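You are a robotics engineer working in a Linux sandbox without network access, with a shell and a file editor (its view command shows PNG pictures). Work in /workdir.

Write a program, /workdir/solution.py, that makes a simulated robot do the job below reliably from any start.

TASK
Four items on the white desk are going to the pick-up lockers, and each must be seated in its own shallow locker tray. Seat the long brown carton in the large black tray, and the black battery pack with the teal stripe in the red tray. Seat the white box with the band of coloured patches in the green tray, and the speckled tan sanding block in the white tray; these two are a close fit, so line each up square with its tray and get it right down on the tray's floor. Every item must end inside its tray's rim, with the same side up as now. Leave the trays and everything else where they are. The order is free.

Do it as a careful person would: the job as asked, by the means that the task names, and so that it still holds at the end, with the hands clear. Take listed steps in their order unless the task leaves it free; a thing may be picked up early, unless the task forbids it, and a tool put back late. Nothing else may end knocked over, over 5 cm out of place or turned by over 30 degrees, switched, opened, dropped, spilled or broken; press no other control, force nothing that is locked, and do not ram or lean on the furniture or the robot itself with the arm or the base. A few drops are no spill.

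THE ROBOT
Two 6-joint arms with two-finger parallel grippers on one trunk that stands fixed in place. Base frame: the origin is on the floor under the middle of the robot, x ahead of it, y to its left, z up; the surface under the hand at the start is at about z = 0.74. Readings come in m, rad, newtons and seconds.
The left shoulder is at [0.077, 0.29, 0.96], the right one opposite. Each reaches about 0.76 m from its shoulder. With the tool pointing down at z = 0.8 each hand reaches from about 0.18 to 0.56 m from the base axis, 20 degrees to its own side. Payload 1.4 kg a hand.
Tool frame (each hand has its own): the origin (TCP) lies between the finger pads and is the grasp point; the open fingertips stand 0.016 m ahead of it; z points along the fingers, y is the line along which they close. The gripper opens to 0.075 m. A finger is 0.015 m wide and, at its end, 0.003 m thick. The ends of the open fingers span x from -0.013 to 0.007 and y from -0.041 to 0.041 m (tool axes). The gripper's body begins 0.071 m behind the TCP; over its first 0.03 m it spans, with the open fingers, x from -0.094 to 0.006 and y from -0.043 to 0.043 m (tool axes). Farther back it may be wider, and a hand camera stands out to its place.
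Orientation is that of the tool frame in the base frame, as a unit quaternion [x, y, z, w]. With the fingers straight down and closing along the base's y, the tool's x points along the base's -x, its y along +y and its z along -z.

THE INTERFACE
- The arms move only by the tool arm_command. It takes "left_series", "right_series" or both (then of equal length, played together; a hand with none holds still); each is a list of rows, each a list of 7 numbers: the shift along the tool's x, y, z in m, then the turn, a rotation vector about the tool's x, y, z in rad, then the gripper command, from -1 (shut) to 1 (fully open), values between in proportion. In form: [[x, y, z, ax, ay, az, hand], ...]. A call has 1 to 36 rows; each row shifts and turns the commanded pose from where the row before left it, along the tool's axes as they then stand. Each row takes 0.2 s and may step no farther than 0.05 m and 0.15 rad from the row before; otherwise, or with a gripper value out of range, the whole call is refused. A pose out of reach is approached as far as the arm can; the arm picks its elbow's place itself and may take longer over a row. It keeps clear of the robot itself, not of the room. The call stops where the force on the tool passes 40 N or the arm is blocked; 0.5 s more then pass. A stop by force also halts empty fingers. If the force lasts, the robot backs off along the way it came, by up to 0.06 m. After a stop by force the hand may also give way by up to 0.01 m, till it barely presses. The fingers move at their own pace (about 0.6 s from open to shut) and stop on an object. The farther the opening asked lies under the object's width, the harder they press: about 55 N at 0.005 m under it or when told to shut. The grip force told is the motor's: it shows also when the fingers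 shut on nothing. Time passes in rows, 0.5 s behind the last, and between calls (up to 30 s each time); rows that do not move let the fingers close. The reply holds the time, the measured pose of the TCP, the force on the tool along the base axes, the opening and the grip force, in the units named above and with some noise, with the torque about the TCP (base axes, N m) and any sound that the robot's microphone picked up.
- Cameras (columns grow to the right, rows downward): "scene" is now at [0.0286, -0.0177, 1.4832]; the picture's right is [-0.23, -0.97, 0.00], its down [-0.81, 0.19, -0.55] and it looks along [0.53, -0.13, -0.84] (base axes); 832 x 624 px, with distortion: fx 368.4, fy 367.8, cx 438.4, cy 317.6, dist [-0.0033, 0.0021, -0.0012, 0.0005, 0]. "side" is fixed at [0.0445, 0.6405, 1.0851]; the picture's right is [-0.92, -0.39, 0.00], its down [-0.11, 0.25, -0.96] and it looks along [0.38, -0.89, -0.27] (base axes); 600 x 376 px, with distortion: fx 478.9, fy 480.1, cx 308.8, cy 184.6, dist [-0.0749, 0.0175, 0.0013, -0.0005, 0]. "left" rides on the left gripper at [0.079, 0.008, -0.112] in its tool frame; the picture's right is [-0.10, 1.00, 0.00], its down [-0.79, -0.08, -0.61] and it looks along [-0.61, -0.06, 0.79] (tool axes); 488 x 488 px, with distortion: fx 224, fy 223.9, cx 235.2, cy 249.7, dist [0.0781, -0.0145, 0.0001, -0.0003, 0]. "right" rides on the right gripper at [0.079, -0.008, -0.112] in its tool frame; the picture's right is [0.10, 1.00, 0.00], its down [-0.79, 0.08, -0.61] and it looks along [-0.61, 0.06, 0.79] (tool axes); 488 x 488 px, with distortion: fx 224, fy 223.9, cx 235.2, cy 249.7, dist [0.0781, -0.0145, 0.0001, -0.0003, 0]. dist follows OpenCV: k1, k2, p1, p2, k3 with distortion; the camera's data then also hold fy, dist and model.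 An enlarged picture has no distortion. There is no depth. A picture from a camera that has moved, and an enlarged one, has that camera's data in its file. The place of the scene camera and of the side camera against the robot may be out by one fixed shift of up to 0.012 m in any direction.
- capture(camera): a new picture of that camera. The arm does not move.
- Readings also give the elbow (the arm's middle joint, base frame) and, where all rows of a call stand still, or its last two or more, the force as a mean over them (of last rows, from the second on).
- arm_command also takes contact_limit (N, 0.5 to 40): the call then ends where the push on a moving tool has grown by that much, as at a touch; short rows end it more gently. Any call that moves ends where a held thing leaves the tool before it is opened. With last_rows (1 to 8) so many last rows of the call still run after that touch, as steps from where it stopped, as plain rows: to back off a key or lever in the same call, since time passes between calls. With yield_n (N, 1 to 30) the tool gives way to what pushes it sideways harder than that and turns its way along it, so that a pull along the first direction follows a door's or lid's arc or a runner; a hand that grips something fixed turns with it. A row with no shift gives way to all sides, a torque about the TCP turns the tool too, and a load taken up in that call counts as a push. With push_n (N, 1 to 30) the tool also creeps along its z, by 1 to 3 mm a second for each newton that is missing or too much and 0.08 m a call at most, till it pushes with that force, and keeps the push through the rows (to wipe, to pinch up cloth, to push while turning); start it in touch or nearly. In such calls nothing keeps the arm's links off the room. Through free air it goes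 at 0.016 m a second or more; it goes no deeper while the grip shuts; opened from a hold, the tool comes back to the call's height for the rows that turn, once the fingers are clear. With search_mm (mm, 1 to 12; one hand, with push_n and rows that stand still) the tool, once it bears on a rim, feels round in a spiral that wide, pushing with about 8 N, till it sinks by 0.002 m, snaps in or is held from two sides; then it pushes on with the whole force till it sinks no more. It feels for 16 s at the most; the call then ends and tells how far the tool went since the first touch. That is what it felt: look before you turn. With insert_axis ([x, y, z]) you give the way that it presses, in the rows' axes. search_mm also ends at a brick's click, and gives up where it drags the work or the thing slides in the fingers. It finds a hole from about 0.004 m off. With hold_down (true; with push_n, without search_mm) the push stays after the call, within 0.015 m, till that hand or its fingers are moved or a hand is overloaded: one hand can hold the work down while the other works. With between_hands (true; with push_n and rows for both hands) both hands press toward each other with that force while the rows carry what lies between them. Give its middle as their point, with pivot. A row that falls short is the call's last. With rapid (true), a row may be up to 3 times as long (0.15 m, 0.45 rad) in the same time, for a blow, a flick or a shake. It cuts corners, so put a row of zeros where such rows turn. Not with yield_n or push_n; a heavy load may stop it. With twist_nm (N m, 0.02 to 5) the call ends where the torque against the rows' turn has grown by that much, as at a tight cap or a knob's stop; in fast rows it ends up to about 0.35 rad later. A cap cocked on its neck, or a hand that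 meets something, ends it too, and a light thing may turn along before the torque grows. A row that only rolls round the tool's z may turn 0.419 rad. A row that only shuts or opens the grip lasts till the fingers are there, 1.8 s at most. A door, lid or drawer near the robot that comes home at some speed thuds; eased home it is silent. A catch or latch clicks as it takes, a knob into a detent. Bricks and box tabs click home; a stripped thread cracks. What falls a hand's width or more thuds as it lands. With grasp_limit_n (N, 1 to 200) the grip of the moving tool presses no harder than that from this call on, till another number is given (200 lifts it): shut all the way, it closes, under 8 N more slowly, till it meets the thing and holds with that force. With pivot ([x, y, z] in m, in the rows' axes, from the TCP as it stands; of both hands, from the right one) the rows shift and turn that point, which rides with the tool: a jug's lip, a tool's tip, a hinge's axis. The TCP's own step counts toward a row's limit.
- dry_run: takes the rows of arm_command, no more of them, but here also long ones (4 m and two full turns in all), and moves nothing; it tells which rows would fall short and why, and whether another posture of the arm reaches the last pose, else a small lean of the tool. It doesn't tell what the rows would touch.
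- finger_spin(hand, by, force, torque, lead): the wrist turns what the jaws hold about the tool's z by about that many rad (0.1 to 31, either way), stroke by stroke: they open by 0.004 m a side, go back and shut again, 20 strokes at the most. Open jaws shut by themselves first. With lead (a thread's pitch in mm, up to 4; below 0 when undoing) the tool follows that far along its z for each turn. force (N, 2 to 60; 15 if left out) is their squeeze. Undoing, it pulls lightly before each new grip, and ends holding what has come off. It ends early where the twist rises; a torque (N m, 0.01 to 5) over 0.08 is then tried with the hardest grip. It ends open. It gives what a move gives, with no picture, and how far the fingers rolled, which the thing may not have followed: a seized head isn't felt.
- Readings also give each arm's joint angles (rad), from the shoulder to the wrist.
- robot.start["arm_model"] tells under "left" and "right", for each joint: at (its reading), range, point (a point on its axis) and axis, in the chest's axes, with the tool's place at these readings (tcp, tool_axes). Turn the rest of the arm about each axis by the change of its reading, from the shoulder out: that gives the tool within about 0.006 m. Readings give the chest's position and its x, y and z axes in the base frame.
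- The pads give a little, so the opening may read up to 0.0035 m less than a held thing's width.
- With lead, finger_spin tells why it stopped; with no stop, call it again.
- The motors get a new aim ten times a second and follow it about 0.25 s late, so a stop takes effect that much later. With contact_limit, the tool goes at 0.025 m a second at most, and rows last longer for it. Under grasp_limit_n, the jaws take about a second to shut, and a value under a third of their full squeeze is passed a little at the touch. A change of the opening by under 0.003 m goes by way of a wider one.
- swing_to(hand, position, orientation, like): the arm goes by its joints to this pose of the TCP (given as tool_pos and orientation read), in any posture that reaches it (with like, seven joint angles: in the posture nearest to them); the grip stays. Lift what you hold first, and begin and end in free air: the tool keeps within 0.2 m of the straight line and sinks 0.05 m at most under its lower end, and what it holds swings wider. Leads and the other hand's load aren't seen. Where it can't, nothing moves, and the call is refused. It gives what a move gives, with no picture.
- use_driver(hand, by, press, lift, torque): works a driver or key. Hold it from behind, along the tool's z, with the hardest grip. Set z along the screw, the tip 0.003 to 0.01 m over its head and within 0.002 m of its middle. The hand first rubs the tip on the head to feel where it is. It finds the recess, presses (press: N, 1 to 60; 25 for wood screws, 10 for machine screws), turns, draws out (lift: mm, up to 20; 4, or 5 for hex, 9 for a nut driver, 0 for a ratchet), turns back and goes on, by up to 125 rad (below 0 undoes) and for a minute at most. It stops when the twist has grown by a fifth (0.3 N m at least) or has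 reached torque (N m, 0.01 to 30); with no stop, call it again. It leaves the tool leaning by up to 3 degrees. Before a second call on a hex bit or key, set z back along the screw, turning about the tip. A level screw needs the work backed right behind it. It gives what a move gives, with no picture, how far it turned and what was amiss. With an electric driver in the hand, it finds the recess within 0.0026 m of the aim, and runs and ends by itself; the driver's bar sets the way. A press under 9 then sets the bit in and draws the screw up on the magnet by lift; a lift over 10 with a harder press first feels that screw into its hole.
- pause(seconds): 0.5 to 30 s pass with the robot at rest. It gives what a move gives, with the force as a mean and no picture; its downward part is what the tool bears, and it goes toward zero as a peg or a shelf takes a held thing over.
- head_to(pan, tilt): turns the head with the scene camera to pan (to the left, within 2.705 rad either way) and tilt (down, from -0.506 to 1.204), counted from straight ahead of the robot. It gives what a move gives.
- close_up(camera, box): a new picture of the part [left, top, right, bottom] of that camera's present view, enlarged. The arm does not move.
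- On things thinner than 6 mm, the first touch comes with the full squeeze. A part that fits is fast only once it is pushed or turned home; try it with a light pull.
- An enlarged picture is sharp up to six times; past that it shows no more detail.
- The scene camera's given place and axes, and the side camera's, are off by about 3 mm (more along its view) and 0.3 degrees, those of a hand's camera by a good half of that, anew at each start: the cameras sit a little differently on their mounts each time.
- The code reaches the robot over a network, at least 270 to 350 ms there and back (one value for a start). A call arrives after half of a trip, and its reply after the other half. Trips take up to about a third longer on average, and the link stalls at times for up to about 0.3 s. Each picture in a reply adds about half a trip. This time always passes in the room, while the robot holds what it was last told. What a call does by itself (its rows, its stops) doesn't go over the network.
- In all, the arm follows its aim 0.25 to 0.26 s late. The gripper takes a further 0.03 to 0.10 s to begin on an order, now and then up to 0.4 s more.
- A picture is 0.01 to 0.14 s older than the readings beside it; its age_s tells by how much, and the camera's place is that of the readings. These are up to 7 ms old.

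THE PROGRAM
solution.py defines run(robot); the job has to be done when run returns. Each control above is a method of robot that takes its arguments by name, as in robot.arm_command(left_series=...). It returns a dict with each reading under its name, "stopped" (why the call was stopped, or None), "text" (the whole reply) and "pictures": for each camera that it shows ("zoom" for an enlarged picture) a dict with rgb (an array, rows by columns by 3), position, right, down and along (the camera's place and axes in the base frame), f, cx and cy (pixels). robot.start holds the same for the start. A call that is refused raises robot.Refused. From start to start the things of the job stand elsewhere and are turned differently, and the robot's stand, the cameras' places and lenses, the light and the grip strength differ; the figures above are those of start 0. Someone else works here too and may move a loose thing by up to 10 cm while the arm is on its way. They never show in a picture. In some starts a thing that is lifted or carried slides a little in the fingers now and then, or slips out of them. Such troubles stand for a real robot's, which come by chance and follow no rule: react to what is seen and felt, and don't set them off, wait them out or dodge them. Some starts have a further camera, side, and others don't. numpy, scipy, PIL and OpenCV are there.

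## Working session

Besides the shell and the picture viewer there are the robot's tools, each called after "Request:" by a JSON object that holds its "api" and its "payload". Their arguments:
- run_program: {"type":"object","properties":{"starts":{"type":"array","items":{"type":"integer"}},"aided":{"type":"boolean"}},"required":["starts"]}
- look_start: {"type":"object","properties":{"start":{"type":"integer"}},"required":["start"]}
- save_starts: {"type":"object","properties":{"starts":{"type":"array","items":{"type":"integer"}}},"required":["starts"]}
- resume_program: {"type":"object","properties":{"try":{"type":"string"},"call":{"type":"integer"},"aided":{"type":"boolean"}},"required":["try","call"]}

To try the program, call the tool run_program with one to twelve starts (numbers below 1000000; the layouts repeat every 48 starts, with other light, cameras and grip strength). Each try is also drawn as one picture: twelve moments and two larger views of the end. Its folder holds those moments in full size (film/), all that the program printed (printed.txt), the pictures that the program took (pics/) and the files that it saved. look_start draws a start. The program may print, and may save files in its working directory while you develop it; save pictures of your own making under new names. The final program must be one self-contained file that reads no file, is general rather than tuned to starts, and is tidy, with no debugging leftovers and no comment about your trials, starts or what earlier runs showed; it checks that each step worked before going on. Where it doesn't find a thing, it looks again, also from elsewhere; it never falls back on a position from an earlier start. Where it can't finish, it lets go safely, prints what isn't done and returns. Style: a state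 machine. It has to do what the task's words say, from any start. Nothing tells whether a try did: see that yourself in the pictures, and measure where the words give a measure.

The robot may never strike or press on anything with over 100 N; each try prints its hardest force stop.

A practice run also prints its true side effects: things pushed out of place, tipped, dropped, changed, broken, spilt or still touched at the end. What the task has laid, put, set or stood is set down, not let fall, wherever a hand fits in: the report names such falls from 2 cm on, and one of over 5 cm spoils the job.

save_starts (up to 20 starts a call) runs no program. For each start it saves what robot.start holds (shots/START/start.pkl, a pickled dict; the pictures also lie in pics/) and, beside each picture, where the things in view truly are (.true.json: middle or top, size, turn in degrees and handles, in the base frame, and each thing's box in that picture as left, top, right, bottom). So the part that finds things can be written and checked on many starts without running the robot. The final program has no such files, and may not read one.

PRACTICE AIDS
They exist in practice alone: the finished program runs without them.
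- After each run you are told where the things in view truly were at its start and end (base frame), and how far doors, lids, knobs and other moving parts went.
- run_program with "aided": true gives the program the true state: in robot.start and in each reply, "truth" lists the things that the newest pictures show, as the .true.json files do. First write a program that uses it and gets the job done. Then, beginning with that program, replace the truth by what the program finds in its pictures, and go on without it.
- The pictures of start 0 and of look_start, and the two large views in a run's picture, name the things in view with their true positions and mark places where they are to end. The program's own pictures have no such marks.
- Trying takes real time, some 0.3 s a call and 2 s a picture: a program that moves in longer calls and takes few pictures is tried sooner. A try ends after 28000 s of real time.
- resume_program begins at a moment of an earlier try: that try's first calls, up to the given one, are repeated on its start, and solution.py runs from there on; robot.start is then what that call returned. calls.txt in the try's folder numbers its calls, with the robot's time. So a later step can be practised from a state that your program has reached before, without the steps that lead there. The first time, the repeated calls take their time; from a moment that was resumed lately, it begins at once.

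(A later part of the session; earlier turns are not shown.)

```bash
cd /workdir && cat src/a_head.py src/g_plan.py
```

```text
"""Seat four items in their locker trays.

The head camera maps the desk.  A hand camera, matched against that map, tells where the hand
and the item in it truly are, and the arm is steered by it.  A state machine moves one item at
a time and ends only when a last survey shows every item seated.
"""
import itertools
from collections import Counter
from dataclasses import dataclass

import cv2
import numpy as np
from scipy.spatial.transform import Rotation

DESK_Z = 0.74
TRAY_WALL = 0.003
TRAY_FLOOR = 0.004
UP = np.array([0.0, 0.0, 1.0])


@dataclass(frozen=True)
class Shape:
    """Length, width and height of a thing, the radii of its upright, upper and lower edges, how far its
    colour tells it from its surroundings (0 to 1), and the heights of lines that run round its sides."""
    size: tuple
    corner: float
    upper: float
    lower: float
    distinct: float
    hollow: bool = False
    lines: tuple = ()


SHAPES = {
    "carton": Shape((0.160, 0.058, 0.052), 0.0007, 0.0007, 0.0005, 0.4),
    "battery": Shape((0.080, 0.056, 0.050), 0.006, 0.0055, 0.0055, 0.15, lines=(0.0345, 0.0435)),
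    "white box": Shape((0.100, 0.060, 0.045), 0.0012, 0.0012, 0.0012, 0.0),
    "sanding block": Shape((0.110, 0.062, 0.030), 0.0025, 0.0025, 0.0025, 0.2),
    "black tray": Shape((0.200, 0.110, 0.020), 0.008, 0.0014, 0.005, 0.5, True),
    "red tray": Shape((0.120, 0.080, 0.016), 0.008, 0.0014, 0.005, 0.5, True),
    "green tray": Shape((0.120, 0.080, 0.016), 0.008, 0.0014, 0.005, 0.5, True),
    "white tray": Shape((0.120, 0.080, 0.016), 0.008, 0.0007, 0.0035, 0.0, True),
}
TRAY_OF = {"carton": "black tray", "white box": "green tray",
           "sanding block": "white tray", "battery": "red tray"}
CLOSE_FITS = ("white box", "sanding block")
PALE = ("white box", "sanding block", "white tray")    # the lamp's glare can bleach these
SQUEEZE = {"carton": 20, "white box": 28, "sanding block": 40, "battery": 45}    # newtons


# ---------------------------------------------------------------- poses (4 x 4 matrices)

def rot(vector):
    return Rotation.from_rotvec(vector).as_matrix()


def rotvec(matrix):
    return Rotation.from_matrix(matrix).as_rotvec()


def pose(position=(0, 0, 0), axes=None):
    result = np.eye(4)
    result[:3, 3] = position
    if axes is not None:
        result[:3, :3] = axes
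    return result


def turned(roll=0.0, pitch=0.0, yaw=0.0):
    """A turn given in degrees: pitch about y, then roll about x, then yaw about z."""
    return pose(axes=Rotation.from_euler("yxz", (pitch, roll, yaw), degrees=True).as_matrix())


def flat_pose(x, y, yaw, z=DESK_Z):
    return pose((x, y, z), rot(UP * yaw))


def inverse(frame):
    axes = frame[:3, :3].T
    return pose(-axes @ frame[:3, 3], axes)


def apply(frame, points):
    return np.asarray(points) @ frame[:3, :3].T + frame[:3, 3]


def apply_each(frames, points):
    return points @ np.swapaxes(frames[..., :3, :3], -1, -2) + frames[..., None, :3, 3]


def shifted(frame, shift):
    return pose(frame[:3, 3] + shift, frame[:3, :3])


def nudged(frame, step):
    """The frame shifted by step[:3] and turned about its origin by step[3:], in the outer axes."""
    return pose(frame[:3, 3] + step[:3], rot(step[3:]) @ frame[:3, :3])


def offset(frame, origin):
    """The step that nudges origin onto frame."""
    return np.r_[frame[:3, 3] - origin[:3, 3], rotvec(frame[:3, :3] @ origin[:3, :3].T)]


def gap(frame, other):
    """The distance and the angle between two frames."""
    return np.linalg.norm(offset(frame, other).reshape(2, 3), axis=1)


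def between(start, end, shift, turn):
    """Poses from start (left out) to end, in steps no longer than given."""
    count = max(1, int(np.ceil(max(gap(start, end) / (shift, turn)))))
    return [nudged(start, offset(end, start) * k / count) for k in range(1, count + 1)]


def yaw_of(frame):
    return np.arctan2(frame[1, 0], frame[0, 0])


def fold(angle):
    """The angle between two unsigned directions, from -90 to 90 degrees."""
    return (angle + np.pi / 2) % np.pi - np.pi / 2


def spread(shift, turn_degrees):
    """Standard deviations of a pose: three of its place and three of its turn."""
    return np.r_[np.broadcast_to(shift, 3), np.radians(np.broadcast_to(turn_degrees, 3))]


def unit(vectors):
    return vectors / np.maximum(np.linalg.norm(vectors, axis=-1, keepdims=True), 1e-12)


def corners_of(name, frame):
    """A thing's eight corners; those of its underside come first."""
    corners = np.array([(x, y, z) for z in (0, 1) for x in (-0.5, 0.5) for y in (-0.5, 0.5)])
    return apply(frame, corners * SHAPES[name].size)


def without(things, *names):
    return {name: frame for name, frame in things.items() if name not in names}



# ---------------------------------------------------------------- choosing grasps and paths

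STRAIGHT_DOWN = pose(axes=np.diag([-1.0, 1.0, -1.0]))
END_FOR_END = turned(yaw=180)
HOVER = 0.075
FOREARM_RADII = (0.04, 0.044, 0.048, 0.053, 0.058, 0.058, 0.058, 0.058, 0.058)    # from the wrist to the elbow
STAND = Obstacle(pose((-0.1, 0, 0)), (0.516, 2.0, 0.855))    # the robot's own table, which it keeps clear of


def grasps_of(name):
    """Poses of the tool in an item's frame, and how poor each is.  The fingers close across the item,
    lean along it, and keep their tips above the rim of the tray that it will stand in."""
    length, _, height = SHAPES[name].size
    tips = finger_outline(0.0, 1)[0]
    levels = np.unique(np.minimum((0.019, 0.025), height - 0.014))
    poses, costs = [], []
    for lean, along in itertools.product(range(-20, 56, 5), np.linspace(-0.38, 0.38, 9) * length):
        axes = turned(pitch=-lean) @ STRAIGHT_DOWN
        lever = along + 0.006 * np.sin(np.radians(lean))
        for level in levels:
            poses.append(shifted(axes, (along, 0, level - apply(axes, tips)[:, 2].min())))
            costs.append((lean / (35 if lean > 0 else 12)) ** 2 + (lever / 0.02) ** 2 + 100 * (level - levels[0]))
    return np.array(poses), np.array(costs)


def seats_of(name):
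    """Poses of an item in its tray's frame from which it comes to lie on the floor, and how poor each is."""
    poses, costs = [], []
    yaws = (0,) if name in CLOSE_FITS else (0, -4, 4, -8, 8)
    for roll, pitch, yaw, shift in itertools.product((0, -7, 7, -14, 14), (0, -8, 8), yaws, (0, -9, 9)):
        local = shifted(turned(roll, pitch, yaw), (shift / 1000, 0, 0))
        local = shifted(local, UP * (TRAY_FLOOR - corners_of(name, local)[:, 2].min()))
        cost = (roll / 6) ** 2 + (pitch / 5) ** 2 + (yaw / 4) ** 2 + (shift / 8) ** 2
        if cost == 0 or room_in_tray(name, local) > 0.0034:
            poses += [local, local @ END_FOR_END]
            costs += [cost, cost]
    return np.array(poses), np.array(costs)


def skews():
    """Turns by which the open fingers may be out of square with an item; closing them squares it."""
    angles = list(itertools.product((0, -7, 7, -14, 14), repeat=2))
    return (np.array([turned(roll, 0, yaw) for roll, yaw in angles]),
            np.array([(roll / 5.5) ** 2 + (yaw / 8) ** 2 for roll, yaw in angles]))


GRASPS = {name: grasps_of(name) for name in TRAY_OF}
SEATS = {name: seats_of(name) for name in TRAY_OF}
SKEWS = skews()


def clearances(arm, tools, opening, obstacles):
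    """For each tool pose, the arm's distance from each obstacle (last axis), and from the desk or the stand."""
    spheres = hand_spheres(opening)
    elbow, wrist = arm.kinematics.links(arm.solve(tools)[0])
    forearm = np.linspace(wrist + arm.error[:3], elbow, len(FOREARM_RADII), axis=-2)
    points = np.concatenate([apply_each(tools, spheres[:, :3]), forearm], axis=-2)
    radii = np.r_[spheres[:, 3], FOREARM_RADII]
    distances = [(thing.distance(points) - radii).min(axis=-1) for thing in obstacles.values()]
    to_stand = STAND.distance(apply_each(arm.as_read(tools), spheres[-1:, :3]))[..., 0] - spheres[-1, 3]
    return np.stack(distances, axis=-1), np.minimum((points[..., 2] - radii).min(axis=-1) - DESK_Z, to_stand)


def best_options(arm, tools, costs, opening, obstacles, close_by=(), tried=8):
    """tools holds several poses (second axis) for each case (first axis).  Gives for each case the least
    cost, counting reach and clearance, and which pose has it.  close_by names obstacles that may be near."""
    joints, spare = arm.solve(tools)
    raised = tools.copy()
    raised[..., 2, 3] += HOVER
    play = np.minimum(arm.kinematics.play(joints), arm.kinematics.play(arm.solve(raised)[0]) + 0.05)
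    costs = costs + 0.04 / np.maximum(spare, 1e-4) + 0.1 / np.maximum(play, 1e-3)
    costs[(spare < 0.003) | (play < 0.05)] = np.inf
    cases, options = np.broadcast_arrays(np.arange(len(costs))[:, None], np.argsort(costs, axis=1)[:, :tried])
    costs = costs[cases, options]
    possible = np.isfinite(costs)
    if possible.any():
        apart, above = clearances(arm, tools[cases[possible], options[possible]], opening, obstacles)
        wanted = np.array([0.0035 if name in close_by else 0.012 for name in obstacles])
        crowding = np.sum((wanted / np.maximum(apart, 1e-4)) ** 2, axis=1) + (0.005 / np.maximum(above, 1e-4)) ** 2
        costs[possible] += np.where(np.all(apart > wanted / 3, axis=1) & (above > 0.003), crowding, np.inf)
    best = costs.argmin(axis=1)
    return costs[cases[:, 0], best], options[cases[:, 0], best]


def path_is_free(arm, tools, opening, obstacles, margin):
    tools = np.array(tools)
    joints, spare = arm.solve(tools)
    if spare.min() < 0.001 or arm.kinematics.play(joints).min() < 0 or np.abs(np.diff(joints, axis=0)).max(initial=0) > 0.7:
        return False
    apart, above = clearances(arm, tools, opening, obstacles)
    return apart.min() > margin and above.min() > 0.002


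def release_opening(name):
    """Wide enough to free the item, yet too narrow for the fingertips to catch the tray from within."""
    return min(SHAPES[name].size[1] + 0.009, SHAPES[TRAY_OF[name]].size[1] - 2 * TRAY_WALL - 0.0075)


def with_clear_underside(name, frame, height):
    return shifted(frame, UP * max(0.0, DESK_Z + height - corners_of(name, frame)[:, 2].min()))


@dataclass
class Move:
    """One carry of an item.  hold and pick are tool poses in the item's frame: once it is gripped, and
    before the fingers close.  spot is where it is set down on the desk, or None for its tray."""
    name: str
    arm: Arm
    pick: np.ndarray
    hold: np.ndarray
    spot: np.ndarray
    cost: float


class Planner:
    RELAY_COST = 6.0
    CARRY_HEIGHTS = (0.028, 0.033, 0.037, 0.051, 0.062, 0.069, 0.075, 0.09)
    DETOURS = (0.0, 0.04, -0.04, 0.08, -0.08, 0.13, -0.13)

    def __init__(self, desk, name):
        self.desk, self.name = desk, name
        self.holds, self.hold_costs = GRASPS[name]

    def picks(self, arm):
        """For each hold, the cost of picking the item up with it and the tool's pose in the item's frame."""
        centres, axes = np.tile(np.eye(4), (2, len(self.holds), 1, 1, 1))
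        centres[:, 0, :3, 3], axes[:, 0, :3, :3] = self.holds[:, :3, 3], self.holds[:, :3, :3]
        options = centres @ SKEWS[0] @ axes
        options = np.concatenate([options, END_FOR_END @ options], axis=1)
        item = self.desk.things[self.name]
        obstacles = self.desk.obstacles(*self.desk.trays_under(self.name, item))
        costs, chosen = best_options(arm, item @ options, np.tile(SKEWS[1], 2), FULL_OPENING, obstacles, [self.name])
        costs, tools, approachable = costs + self.hold_costs, options[np.arange(len(options)), chosen], 0
        for k in np.argsort(costs)[:np.isfinite(costs).sum()]:
            if self.approach(arm, item @ tools[k]) is None:
                costs[k] = np.inf
            elif (approachable := approachable + 1) == 20:
                break
        return costs, tools

    def seatings(self, arm, holds, flip=slice(None), tried=8):
        """For each hold, the cost of seating the item with it and the item's pose in the tray."""
        seats, costs = (part[flip] for part in SEATS[self.name])
        tray = TRAY_OF[self.name]
        items = self.desk.things[tray] @ seats
        costs, chosen = best_options(arm, items @ holds[:, None], costs, release_opening(self.name),
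                                     self.desk.obstacles(self.name, tray), tried=tried)
        return costs, items[chosen]

    def free_spots(self):
        xs, ys = (np.arange(0.08, side - 0.06, 0.03) for side in Desk.WORK_AREA)
        spots = np.array([flat_pose(*(self.desk.corner + (x, -y)), yaw)
                          for x, y, yaw in itertools.product(xs, ys, np.radians(np.arange(0, 180, 15)))])
        points = apply_each(spots, underside(self.name) + UP * TRAY_FLOOR)
        free = self.desk.inset(points).min(axis=1) > 0.015
        for thing in self.desk.obstacles(self.name).values():
            free &= Obstacle(thing.frame, thing.size).distance(points).min(axis=1) > 0.018
        return spots[free]

    def at_spots(self, arm, spots, costs):
        """For each spot, the least cost of holding the item there, with the hold and the item's pose."""
        few = np.argsort(costs)[:30]
        items = np.repeat(np.stack([spots, spots @ END_FOR_END], axis=1), len(few), axis=1)
        few = np.tile(few, 2)
        totals, chosen = best_options(arm, items @ self.holds[few], costs[few], FULL_OPENING,
                                      self.desk.obstacles(self.name), tried=4)
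        return totals, few[chosen], items[np.arange(len(spots)), chosen]

    def approach(self, arm, tool):
        """A free path from the parked arm to above a tool pose, or None."""
        hover = arm.drawn_in(shifted(tool, UP * HOVER))
        joints = arm.solve(hover)[0]
        path = arm.joint_path(Arm.PARKED, np.r_[joints[0], Arm.PARKED[1:]], joints)
        return path if path_is_free(arm, path, FULL_OPENING, self.desk.obstacles(), 0.01) else None

    def carry(self, arm, hold, start, goal):
        """The lowest free path of the tool that takes the item from above start to above goal, or None.
        It goes round a tall thing rather than over it."""
        obstacles, sole = self.desk.obstacles(self.name), underside(self.name)
        turn = (yaw_of(goal) - yaw_of(start) + np.pi) % (2 * np.pi) - np.pi
        aside = unit(np.cross(UP, (goal - start)[:3, 3]))
        inset = min(0.03, *self.desk.inset(np.array([start, goal])[:, :3, 3]) - 0.001)
        angles = [angle for angle in (turn, turn - np.copysign(2 * np.pi, turn)) if abs(angle) < 4.2]
        for height, detour, angle in itertools.product(self.CARRY_HEIGHTS, self.DETOURS, angles):
            first, last = (with_clear_underside(self.name, frame, height) for frame in (start, goal))
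            middle = pose((first + last)[:3, 3] / 2 + aside * detour, rot(UP * angle / 2) @ first[:3, :3])
            items = np.array([first] + between(first, middle, 0.018, 0.08) + between(middle, last, 0.018, 0.08))
            tools = arm.drawn_in(items @ hold)
            points = apply_each(tools @ inverse(hold), sole)
            if (all(thing.distance(points).min() > 0.016 for thing in obstacles.values())
                    and self.desk.inset(items[:, :3, 3]).min() > inset
                    and path_is_free(arm, tools, SHAPES[self.name].size[1], obstacles, 0.006)):
                return list(tools)
        return None

    def direct_moves(self, arm, picks, seatings):
        costs = picks[0] + seatings[0]
        return [(Move(self.name, arm, picks[1][k], self.holds[k], None, costs[k]), seatings[1][k])
                for k in np.argsort(costs)[:25]]

    def relay_moves(self, picks, seatings):
        """Moves to a free spot from which either arm can then seat the item."""
        spots = self.free_spots()
        if not len(spots):
            return []
        onward = np.min([self.at_spots(arm, spots, self.hold_costs + costs)[0] for arm, (costs, _) in seatings.items()], axis=0)
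        onward += self.RELAY_COST + 8 * np.linalg.norm(spots[:, :3, 3] - self.desk.things[self.name][:3, 3], axis=1)
        moves = []
        for arm, (pick_costs, tools) in picks.items():
            costs, holds, items = self.at_spots(arm, spots, pick_costs)
            moves += [(Move(self.name, arm, tools[holds[k]], self.holds[holds[k]], items[k], costs[k] + onward[k]), items[k])
                      for k in np.argsort(costs + onward)[:25]]
        return moves

    def best_move(self, pickers, arms, relay=True):
        """The best move with free paths by which one of the pickers brings the item on, or None."""
        picks = {arm: self.picks(arm) for arm in pickers}
        seatings = {arm: self.seatings(arm, self.holds) for arm in arms}
        best = self.first_free([move for arm in pickers for move in self.direct_moves(arm, picks[arm], seatings[arm])])
        if best is None or (relay and best.cost > self.RELAY_COST + 3):
            other = self.first_free(self.relay_moves(picks, seatings))
            if other is not None and (best is None or other.cost < best.cost):
                best = other
        return best

    def first_free(self, moves):
        for move, goal in sorted(moves, key=lambda entry: entry[0].cost):
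            tool = self.desk.things[self.name] @ move.pick
            if (np.isfinite(move.cost) and self.approach(move.arm, tool)
                    and self.carry(move.arm, move.hold, tool @ inverse(move.hold), goal)):
                return move
        return None
```

```bash
cd /workdir && cat src/h_job.py
```

```text
# ---------------------------------------------------------------- the job

def squared(hold):
    """The tool's pose in an item's frame once the closing fingers have centred and squared the item."""
    across = hold[:3, 1]
    turn = np.cross(across, (0, np.sign(across[1]), 0))
    return pose(hold[:3, 3] * (1, 0, 1), rot(unit(turn) * np.arcsin(np.linalg.norm(turn))) @ hold[:3, :3])


def tipped(name, frame, degrees):
    """An item's pose with its near end raised about the far lower edge."""
    edge = pose((SHAPES[name].size[0] / 2, 0, 0))
    return frame @ edge @ turned(pitch=degrees) @ inverse(edge)


class Job:
    """The state machine.  Each state returns the next one, or None at the end."""
    ORDER = ("white box", "sanding block", "carton", "battery")
    HEAD_VIEWS = ((0.0, 1.02), (0.12, 1.12), (-0.15, 0.95))
    DESK_OUTLINE = ((0.19, -0.38, DESK_Z), (0.19, 0.28, DESK_Z), (0.8, 0.0, DESK_Z + 0.05))
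    BUMP = 20         # newtons at which a move near a thing ends
    STRIDE = 0.04     # how far an item is carried between two looks
    MOST_TRIES = 8
    MOST_STATES = 900

    def __init__(self, robot):
        self.robot = robot
        self.arms = [Arm(robot, side) for side in ("left", "right")]
        self.desk = Desk()
        self.seated, self.relayed, self.hard_to_see = set(), set(), set()
        self.tries = Counter()
        self.head = None
        self.move = None
        self.hold = None          # the tool's pose in the frame of the item that it grips
        self.origin = None        # where that item was picked up
        self.goal = None          # where it is to stand, in the frame of self.base or of the map
        self.base = None
        self.path = None          # the tool's poses on the rest of the way there
        self.planned_hold = None
        self.halts = 0

    def run(self):
        state = self.survey
        for _ in range(self.MOST_STATES):
            try:
                state = state()
            except (Halted, self.robot.Refused):
                state = self.recover
            if state is None:
                break
        self.finish()

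    # ------------------------------------------------------------ seeing

    def head_view(self, angles):
        if angles != self.head:
            self.robot.head_to(pan=angles[0], tilt=angles[1])
            whole = View(self.robot.capture(camera="scene")["pictures"]["scene"])
            pixels = np.clip(whole.project(self.DESK_OUTLINE), 0, whole.rgb.shape[1::-1])
            self.head, self.head_box = angles, [int(value) for value in (*pixels.min(axis=0), *pixels.max(axis=0))]
        return View(self.robot.close_up(camera="scene", box=self.head_box)["pictures"]["zoom"])

    def unseen(self):
        return [name for name in SHAPES if name not in self.desk.things]

    def look(self, arm, focus=None):
        """Updates the arm's error, the hold and the map from a hand picture.  Returns the names of the things
        that are not where the map has them.  focus is a thing that is sought anew near its place."""
        view, desk, held = arm.picture(), self.desk, {}
        if self.hold is not None:
            held[self.move.name] = self.item_in_hand(view)
            self.hold = inverse(held[self.move.name])
            hide(view, [corners_of(self.move.name, held[self.move.name])], 0.006)
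        hide_fingers(view, arm.opening)
        way = (0.3, 1.0) if arm.last_seen is None else gap(arm.reading, arm.last_seen)
        deviation = spread(min(0.008, 0.0015 + 0.025 * way[0]), min(2.5, 0.4 + 5 * way[0] + way[1]))
        sighting = desk.locate_hand(view, arm.tool, deviation, held)
        arm.located, fits = sighting.quality > 0.33, sighting.fits
        if arm.located:
            arm.error, arm.last_seen = offset(sighting.tool, arm.reading), arm.reading
            desk.things.update(sighting.things)
        desk.things.update({name: arm.tool @ frame for name, frame in held.items()})
        if focus in fits:
            frame, fit = settle_on_edges(view, arm.tool, focus, desk.things[focus], desk.freedom(focus, 0.005, 3),
                                         without(desk.things, focus))
            if fit.edges > max(0.45, fits[focus].edges + 0.04) and fit.count > 12:
                desk.things[focus], fits[focus] = frame, fit
        return {name for name, fit in fits.items() if fit.count > (8 if name == focus else 25)
                and fit.score < 0.7 * Desk.LEAST_SCORE[name]} - self.hard_to_see

    def item_in_hand(self, view):
        """The gripped item's pose in the tool's axes.  It may have slid down or turned between the fingers,
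        or sit askew; such poses are tried when the expected one fits poorly, and must fit clearly better."""
        name, to_tool = self.move.name, inverse(self.move.arm.tool)
        others = {other: to_tool @ frame for other, frame in without(self.desk.things, name).items()}
        expected, near, far = inverse(self.hold), spread(0.001, 0.7), spread((0.004, 0.0015, 0.004), (2.5, 4, 2.5))

        def best_of(starts):
            frame, _ = max((settle_on_edges(view, pose(), name, start, far, others) for start in starts),
                           key=lambda found: found[1].certainty)
            return settle_on_edges(view, pose(), name, frame, 2 * near, others)

        best, to_beat = expected, 0.35
        for frame, fit in (settle_on_edges(view, pose(), name, expected, near, others), best_of([expected])):
            if fit.edges > to_beat:
                best, to_beat = frame, fit.edges + 0.06
        if to_beat < 0.61:
            slides = [shifted(turned(pitch=swivel) @ expected, -drop * to_tool[:3, 2])
                      for drop in (0.0, 0.011, 0.022, 0.033) for swivel in (0, -11, 11)]
            frame, fit = best_of(slides + [twist @ expected for twist in SKEWS[0][1:]])
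            if fit.certainty > max(to_beat, 0.48):
                best = frame
        return best

    def hand_view(self, arm):
        view = arm.picture()
        hide_fingers(view, arm.opening)
        return view

    def destination(self):
        return self.goal if self.base is None else self.desk.things[self.base] @ self.goal

    def still_held(self):
        return abs(self.move.arm.opening - SHAPES[self.move.name].size[1]) < 0.007

    def lose_item(self):
        """The item has left the hand, and only a survey can tell where it lies."""
        self.hold = None
        del self.desk.things[self.move.name]

    # ------------------------------------------------------------ states

    def survey(self):
        """Maps the desk from the head camera, with the arms out of its view."""
        for arm in self.arms:
            arm.park()
        before, sought = dict(self.desk.things), list(SHAPES)
        for angles in self.HEAD_VIEWS:
            view = self.head_view(angles)
            if self.desk.corner is None:
                self.desk.corner = find_desk_corner(view)
            if self.desk.corner is not None:
                self.desk.search(view, sought)
                sought = self.unseen()
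            if not sought:
                break
        unmoved = {name for name, frame in self.desk.things.items()
                   if name in before and np.all(gap(frame, before[name]) < (0.012, 0.12))}
        self.seated = {name for name in self.seated if {name, TRAY_OF[name]} <= unmoved}
        self.hard_to_see &= unmoved
        if self.desk.corner is None:
            return None
        return self.search_by_hand if sought and self.tries["search"] < 3 else self.choose

    def search_by_hand(self):
        """Looks for what the head camera doesn't show, with each hand's camera from above the desk."""
        self.tries["search"] += 1
        for arm, across in zip(self.arms, (0.13, 0.33)):
            place = np.r_[self.desk.corner + (0.2, -across), DESK_Z + 0.14]
            path = Planner(self.desk, self.ORDER[0]).approach(arm, shifted(turned(pitch=-20) @ STRAIGHT_DOWN, place))
            if path and self.unseen():
                arm.follow(path)
                self.look(arm)
                self.desk.search(self.hand_view(arm), self.unseen())
                arm.park()
        return self.choose

    def choose(self):
        for name in sorted(self.ORDER, key=lambda item: self.tries[item] // 3):
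            known = name in self.desk.things and TRAY_OF[name] in self.desk.things
            if known and name not in self.seated and self.tries[name] < self.MOST_TRIES:
                self.move = Planner(self.desk, name).best_move(self.arms, self.arms, name not in self.relayed)
                if self.move is not None:
                    self.tries[name] += 1
                    self.halts = 0
                    return self.approach
        return None

    def doubt(self, names):
        """Has the head camera check on things; those that it finds unmoved are merely hard to see by hand."""
        self.hard_to_see |= names
        return self.withdraw

    def approach(self):
        """Hovers over the item, finds it with the hand's camera and plans anew for the arm's true pose."""
        name, arm = self.move.name, self.move.arm
        planner = Planner(self.desk, name)
        arm.follow(planner.approach(arm, self.desk.things[name] @ self.move.pick))
        missing = self.look(arm, name)
        for _ in range(2):
            if not arm.located:
                arm.move_to(shifted(arm.tool, (-0.02, 0, 0.02)))
                missing = self.look(arm, name)
        if missing:
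            return self.doubt(missing)
        if self.desk.is_seated(name):
            self.seated.add(name)
            return self.withdraw
        move = planner.best_move([arm], self.arms, name not in self.relayed)
        if move is None:
            return self.withdraw
        self.move = move
        hover = arm.drawn_in(shifted(self.desk.things[name] @ move.pick, UP * HOVER))
        path = arm.joint_path(arm.solve(arm.tool)[0], arm.solve(hover)[0])
        if not path_is_free(arm, path, FULL_OPENING, self.desk.obstacles(), 0.01):
            arm.park()
            path = planner.approach(arm, self.desk.things[name] @ move.pick)
        arm.follow(path)
        return self.descend

    def descend(self):
        """Goes down round the item, with a look just over its top and one between the fingers."""
        name, arm, pick = self.move.name, self.move.arm, self.move.pick
        tips = apply(pick, hand_spheres(FULL_OPENING)[:, :3])[:, 2].min()
        for height in (SHAPES[name].size[2] - tips + 0.014, 0.0):
            arm.steer(shifted(self.desk.things[name] @ pick, UP * height), 0.004, rounds=2, contact_limit=self.BUMP)
            if name in self.look(arm, name):
                return self.doubt({name})
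            arm.steer(shifted(self.desk.things[name] @ pick, UP * height), 0.002, contact_limit=self.BUMP)
        return self.grasp

    def grasp(self):
        name, arm = self.move.name, self.move.arm
        item = self.desk.things[name]
        if item[:3, 0] @ arm.tool[:3, 0] > 0:
            item = item @ END_FOR_END
        hold = squared(inverse(item) @ arm.tool)
        arm.set_opening(0.0, grasp_limit_n=SQUEEZE[name])
        if not self.still_held():
            return self.withdraw
        self.hold, self.origin = hold, item
        self.base, self.goal = (TRAY_OF[name], None) if self.move.spot is None else (None, self.move.spot)
        return self.lift

    def lift(self):
        self.move.arm.rise(0.022)
        self.look(self.move.arm)
        return self.route if self.still_held() else self.recover

    def route(self):
        """Plans a low way to above where the item is to stand, and brings the item to its beginning."""
        name, arm = self.move.name, self.move.arm
        planner = Planner(self.desk, name)
        for goal in self.goals(planner):
            path = planner.carry(arm, self.hold, arm.tool @ inverse(self.hold), goal)
            if path:
                if self.base is not None:
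                    self.goal = inverse(self.desk.things[self.base]) @ goal
                self.path, self.planned_hold = path[1:], self.hold
                arm.steer(path[0], 0.004, 0.01, 2)
                return self.carry
        return self.set_down_here if self.goal is self.origin else self.put_back

    def carry(self):
        """Takes the item one stride on, then looks whether it has slid in the fingers."""
        arm, corners = self.move.arm, corners_of(self.move.name, inverse(self.planned_hold))
        ways = np.linalg.norm(apply_each(np.array(self.path), corners) - apply(arm.tool, corners), axis=2).max(axis=1)
        count = max(1, int(np.sum(np.maximum.accumulate(ways) < self.STRIDE)))
        stride = arm.drawn_in(self.path[:count])
        arm.follow(stride)
        del self.path[:count]
        if np.linalg.norm((arm.tool - stride[-1])[:2, 3]) > 0.012:
            return self.recover
        if not self.path:
            return self.align
        self.look(arm)
        if not self.still_held():
            return self.recover
        sunk = apply(arm.tool, corners)[:, 2].min() - corners_of(self.move.name, arm.tool @ inverse(self.hold))[:, 2].min()
        return self.route if sunk > 0.006 else self.carry

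    def back_off(self):
        """Something held the item back: lifts it clear and looks before going on."""
        name, arm = self.move.name, self.move.arm
        arm.rise(np.clip(DESK_Z + 0.045 - corners_of(name, arm.tool @ inverse(self.hold))[:, 2].min(), 0.01, 0.03))
        self.look(arm)
        return self.route if self.still_held() else self.recover

    def goals(self, planner):
        """Where the item may be set down with the present hold, the best first."""
        if self.base is None:
            return [self.goal]
        options = [planner.seatings(self.move.arm, self.hold[None], slice(flip, None, 2), 60) for flip in (0, 1)]
        return [items[0] for costs, items in sorted(options, key=lambda option: option[0][0]) if np.isfinite(costs[0])]

    def align(self):
        """Lines the item up just over the rim, by pictures that show both."""
        name, arm = self.move.name, self.move.arm
        height = 0.011 + (0.0 if self.base is None else SHAPES[self.base].size[2])
        for attempt in range(4):
            missing = self.look(arm, self.base)
            if not self.still_held():
                return self.recover
            if self.base in missing:
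                return self.seek_tray
            if self.base is not None:
                same_way = [goal for goal in self.goals(Planner(self.desk, name))
                            if goal[:3, 0] @ self.destination()[:3, 0] > 0]
                if same_way:
                    self.goal = inverse(self.desk.things[self.base]) @ same_way[0]
            tool = arm.drawn_in(with_clear_underside(name, self.destination(), height) @ self.hold, Arm.FULL_REACH)
            if np.all(gap(tool, arm.tool) < (0.003, 0.025)):
                break
            arm.steer(tool, 0.0015)
        snug = self.base is not None and SHAPES[self.base].size[0] - SHAPES[name].size[0] < 0.014
        return self.tuck_in if snug else self.lower

    def seek_tray(self):
        """The tray is not where it was.  Looks for it from the hand, then from the head."""
        tray, known = self.base, self.desk.things[self.base]
        self.hard_to_see.add(tray)
        for view in (self.hand_view(self.move.arm), self.head_view(self.HEAD_VIEWS[0])):
            self.desk.search(view, [tray])
            if tray in self.desk.things:
                if gap(self.desk.things[tray], known)[0] > 0.01:
                    self.hard_to_see.remove(tray)
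                return self.route
        self.desk.things[tray] = known
        return self.put_back

    def tuck_in(self):
        """For an item nearly as long as its tray: its far end goes in first and is brought up to the
        far wall, so that all the play is left for the near end."""
        name, arm = self.move.name, self.move.arm
        play = (SHAPES[self.base].size[0] - SHAPES[name].size[0]) / 2 - TRAY_WALL

        def slanted(from_wall, height):
            return tipped(name, self.destination() @ pose((play - from_wall, 0, height)), 7)

        arm.steer(slanted(0.007, 0.018) @ self.hold, 0.002, rounds=2)
        arm.steer(slanted(0.007, 0.005) @ self.hold, 0.002, rounds=2, contact_limit=self.BUMP)
        self.look(arm)
        for _ in range(3):
            arm.steer(slanted(0.0005, 0.005) @ self.hold, 0.001, rounds=2, contact_limit=self.BUMP)
            self.look(arm)
            along, across, up = (inverse(slanted(0.0005, 0.005)) @ self.desk.things[name])[:3, 3]
            if along > -0.0012 and abs(across) < 0.003 and up < 0.004:
                break
        self.goal = self.goal @ pose((play - 0.0012, 0, 0))
        return self.lower

    def lower(self):
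        """Sets the item down, and lets go only once a picture shows that it is down."""
        name, arm = self.move.name, self.move.arm
        for press in (0.001, 0.003, 0.005):
            arm.move_to(shifted(self.destination(), -UP * press) @ self.hold, 0.004, contact_limit=self.BUMP)
            self.look(arm)
            if not self.still_held():
                return self.recover
            excess = (corners_of(name, self.desk.things[name]) - corners_of(name, self.destination()))[:4, 2]
            if excess.min() < 0.003 and excess.max() < 0.0065:
                return self.release
        self.halts += 1
        if self.halts > 2 or self.base is None:
            return self.release
        arm.rise(0.025)
        return self.align

    def release(self):
        name, arm = self.move.name, self.move.arm
        arm.relax()
        arm.open_to(release_opening(name))
        self.hold = None
        if self.base is None and self.goal is self.move.spot:
            self.relayed.add(name)
        frame = self.desk.things[name]
        self.desk.things[name] = flat_pose(*frame[:2, 3], yaw_of(frame), DESK_Z + TRAY_FLOOR * (self.base is not None))
        arm.rise(HOVER)
        return self.inspect

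    def inspect(self):
        name, arm = self.move.name, self.move.arm
        arm.set_opening(FULL_OPENING)
        if name not in self.look(arm, name) and self.desk.is_seated(name):
            self.seated.add(name)
            self.hard_to_see.clear()
        return self.survey

    def put_back(self):
        """Returns the item to where it stood, so that the desk can be surveyed anew."""
        self.base, self.goal = None, self.origin
        return self.route

    def set_down_here(self):
        """The last resort: lowers the item until something bears it, and lets go."""
        name, arm = self.move.name, self.move.arm
        drop = corners_of(name, arm.tool @ inverse(self.hold))[:, 2].min() - DESK_Z
        try:
            arm.move_to(shifted(arm.tool, -UP * drop), 0.004, contact_limit=12)
        except Halted:
            pass
        arm.relax()
        arm.open_to(release_opening(name))
        self.lose_item()
        return self.withdraw

    def withdraw(self):
        arm = self.move.arm
        arm.open_to(FULL_OPENING)
        arm.rise(max(0.01, DESK_Z + 0.035 + HOVER - arm.tool[2, 3]))
        arm.set_opening(FULL_OPENING)
        return self.survey

    def recover(self):
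        """After a move that ended early, or a lost item."""
        self.halts += 1
        if self.move is None:
            return self.survey if self.halts < 6 else None
        self.move.arm.settle()
        if self.hold is not None and self.still_held():
            return self.back_off if self.halts < 3 else self.put_back if self.halts < 5 else self.set_down_here
        if self.hold is not None:
            self.lose_item()
        return self.withdraw if self.halts < 10 else None

    def finish(self):
        try:
            if self.hold is not None:
                self.set_down_here()
                self.withdraw()
            for arm in self.arms:
                arm.park()
        except (Halted, self.robot.Refused) as reason:
            print(f"The arms could not be parked: {reason}")
        for name in self.ORDER:
            if name not in self.seated:
                print(f"Not done: the {name} is not seated in the {TRAY_OF[name]}.")
        if len(self.seated) == len(self.ORDER):
            print("All four items are seated.")


def run(robot):
    Job(robot).run()
```

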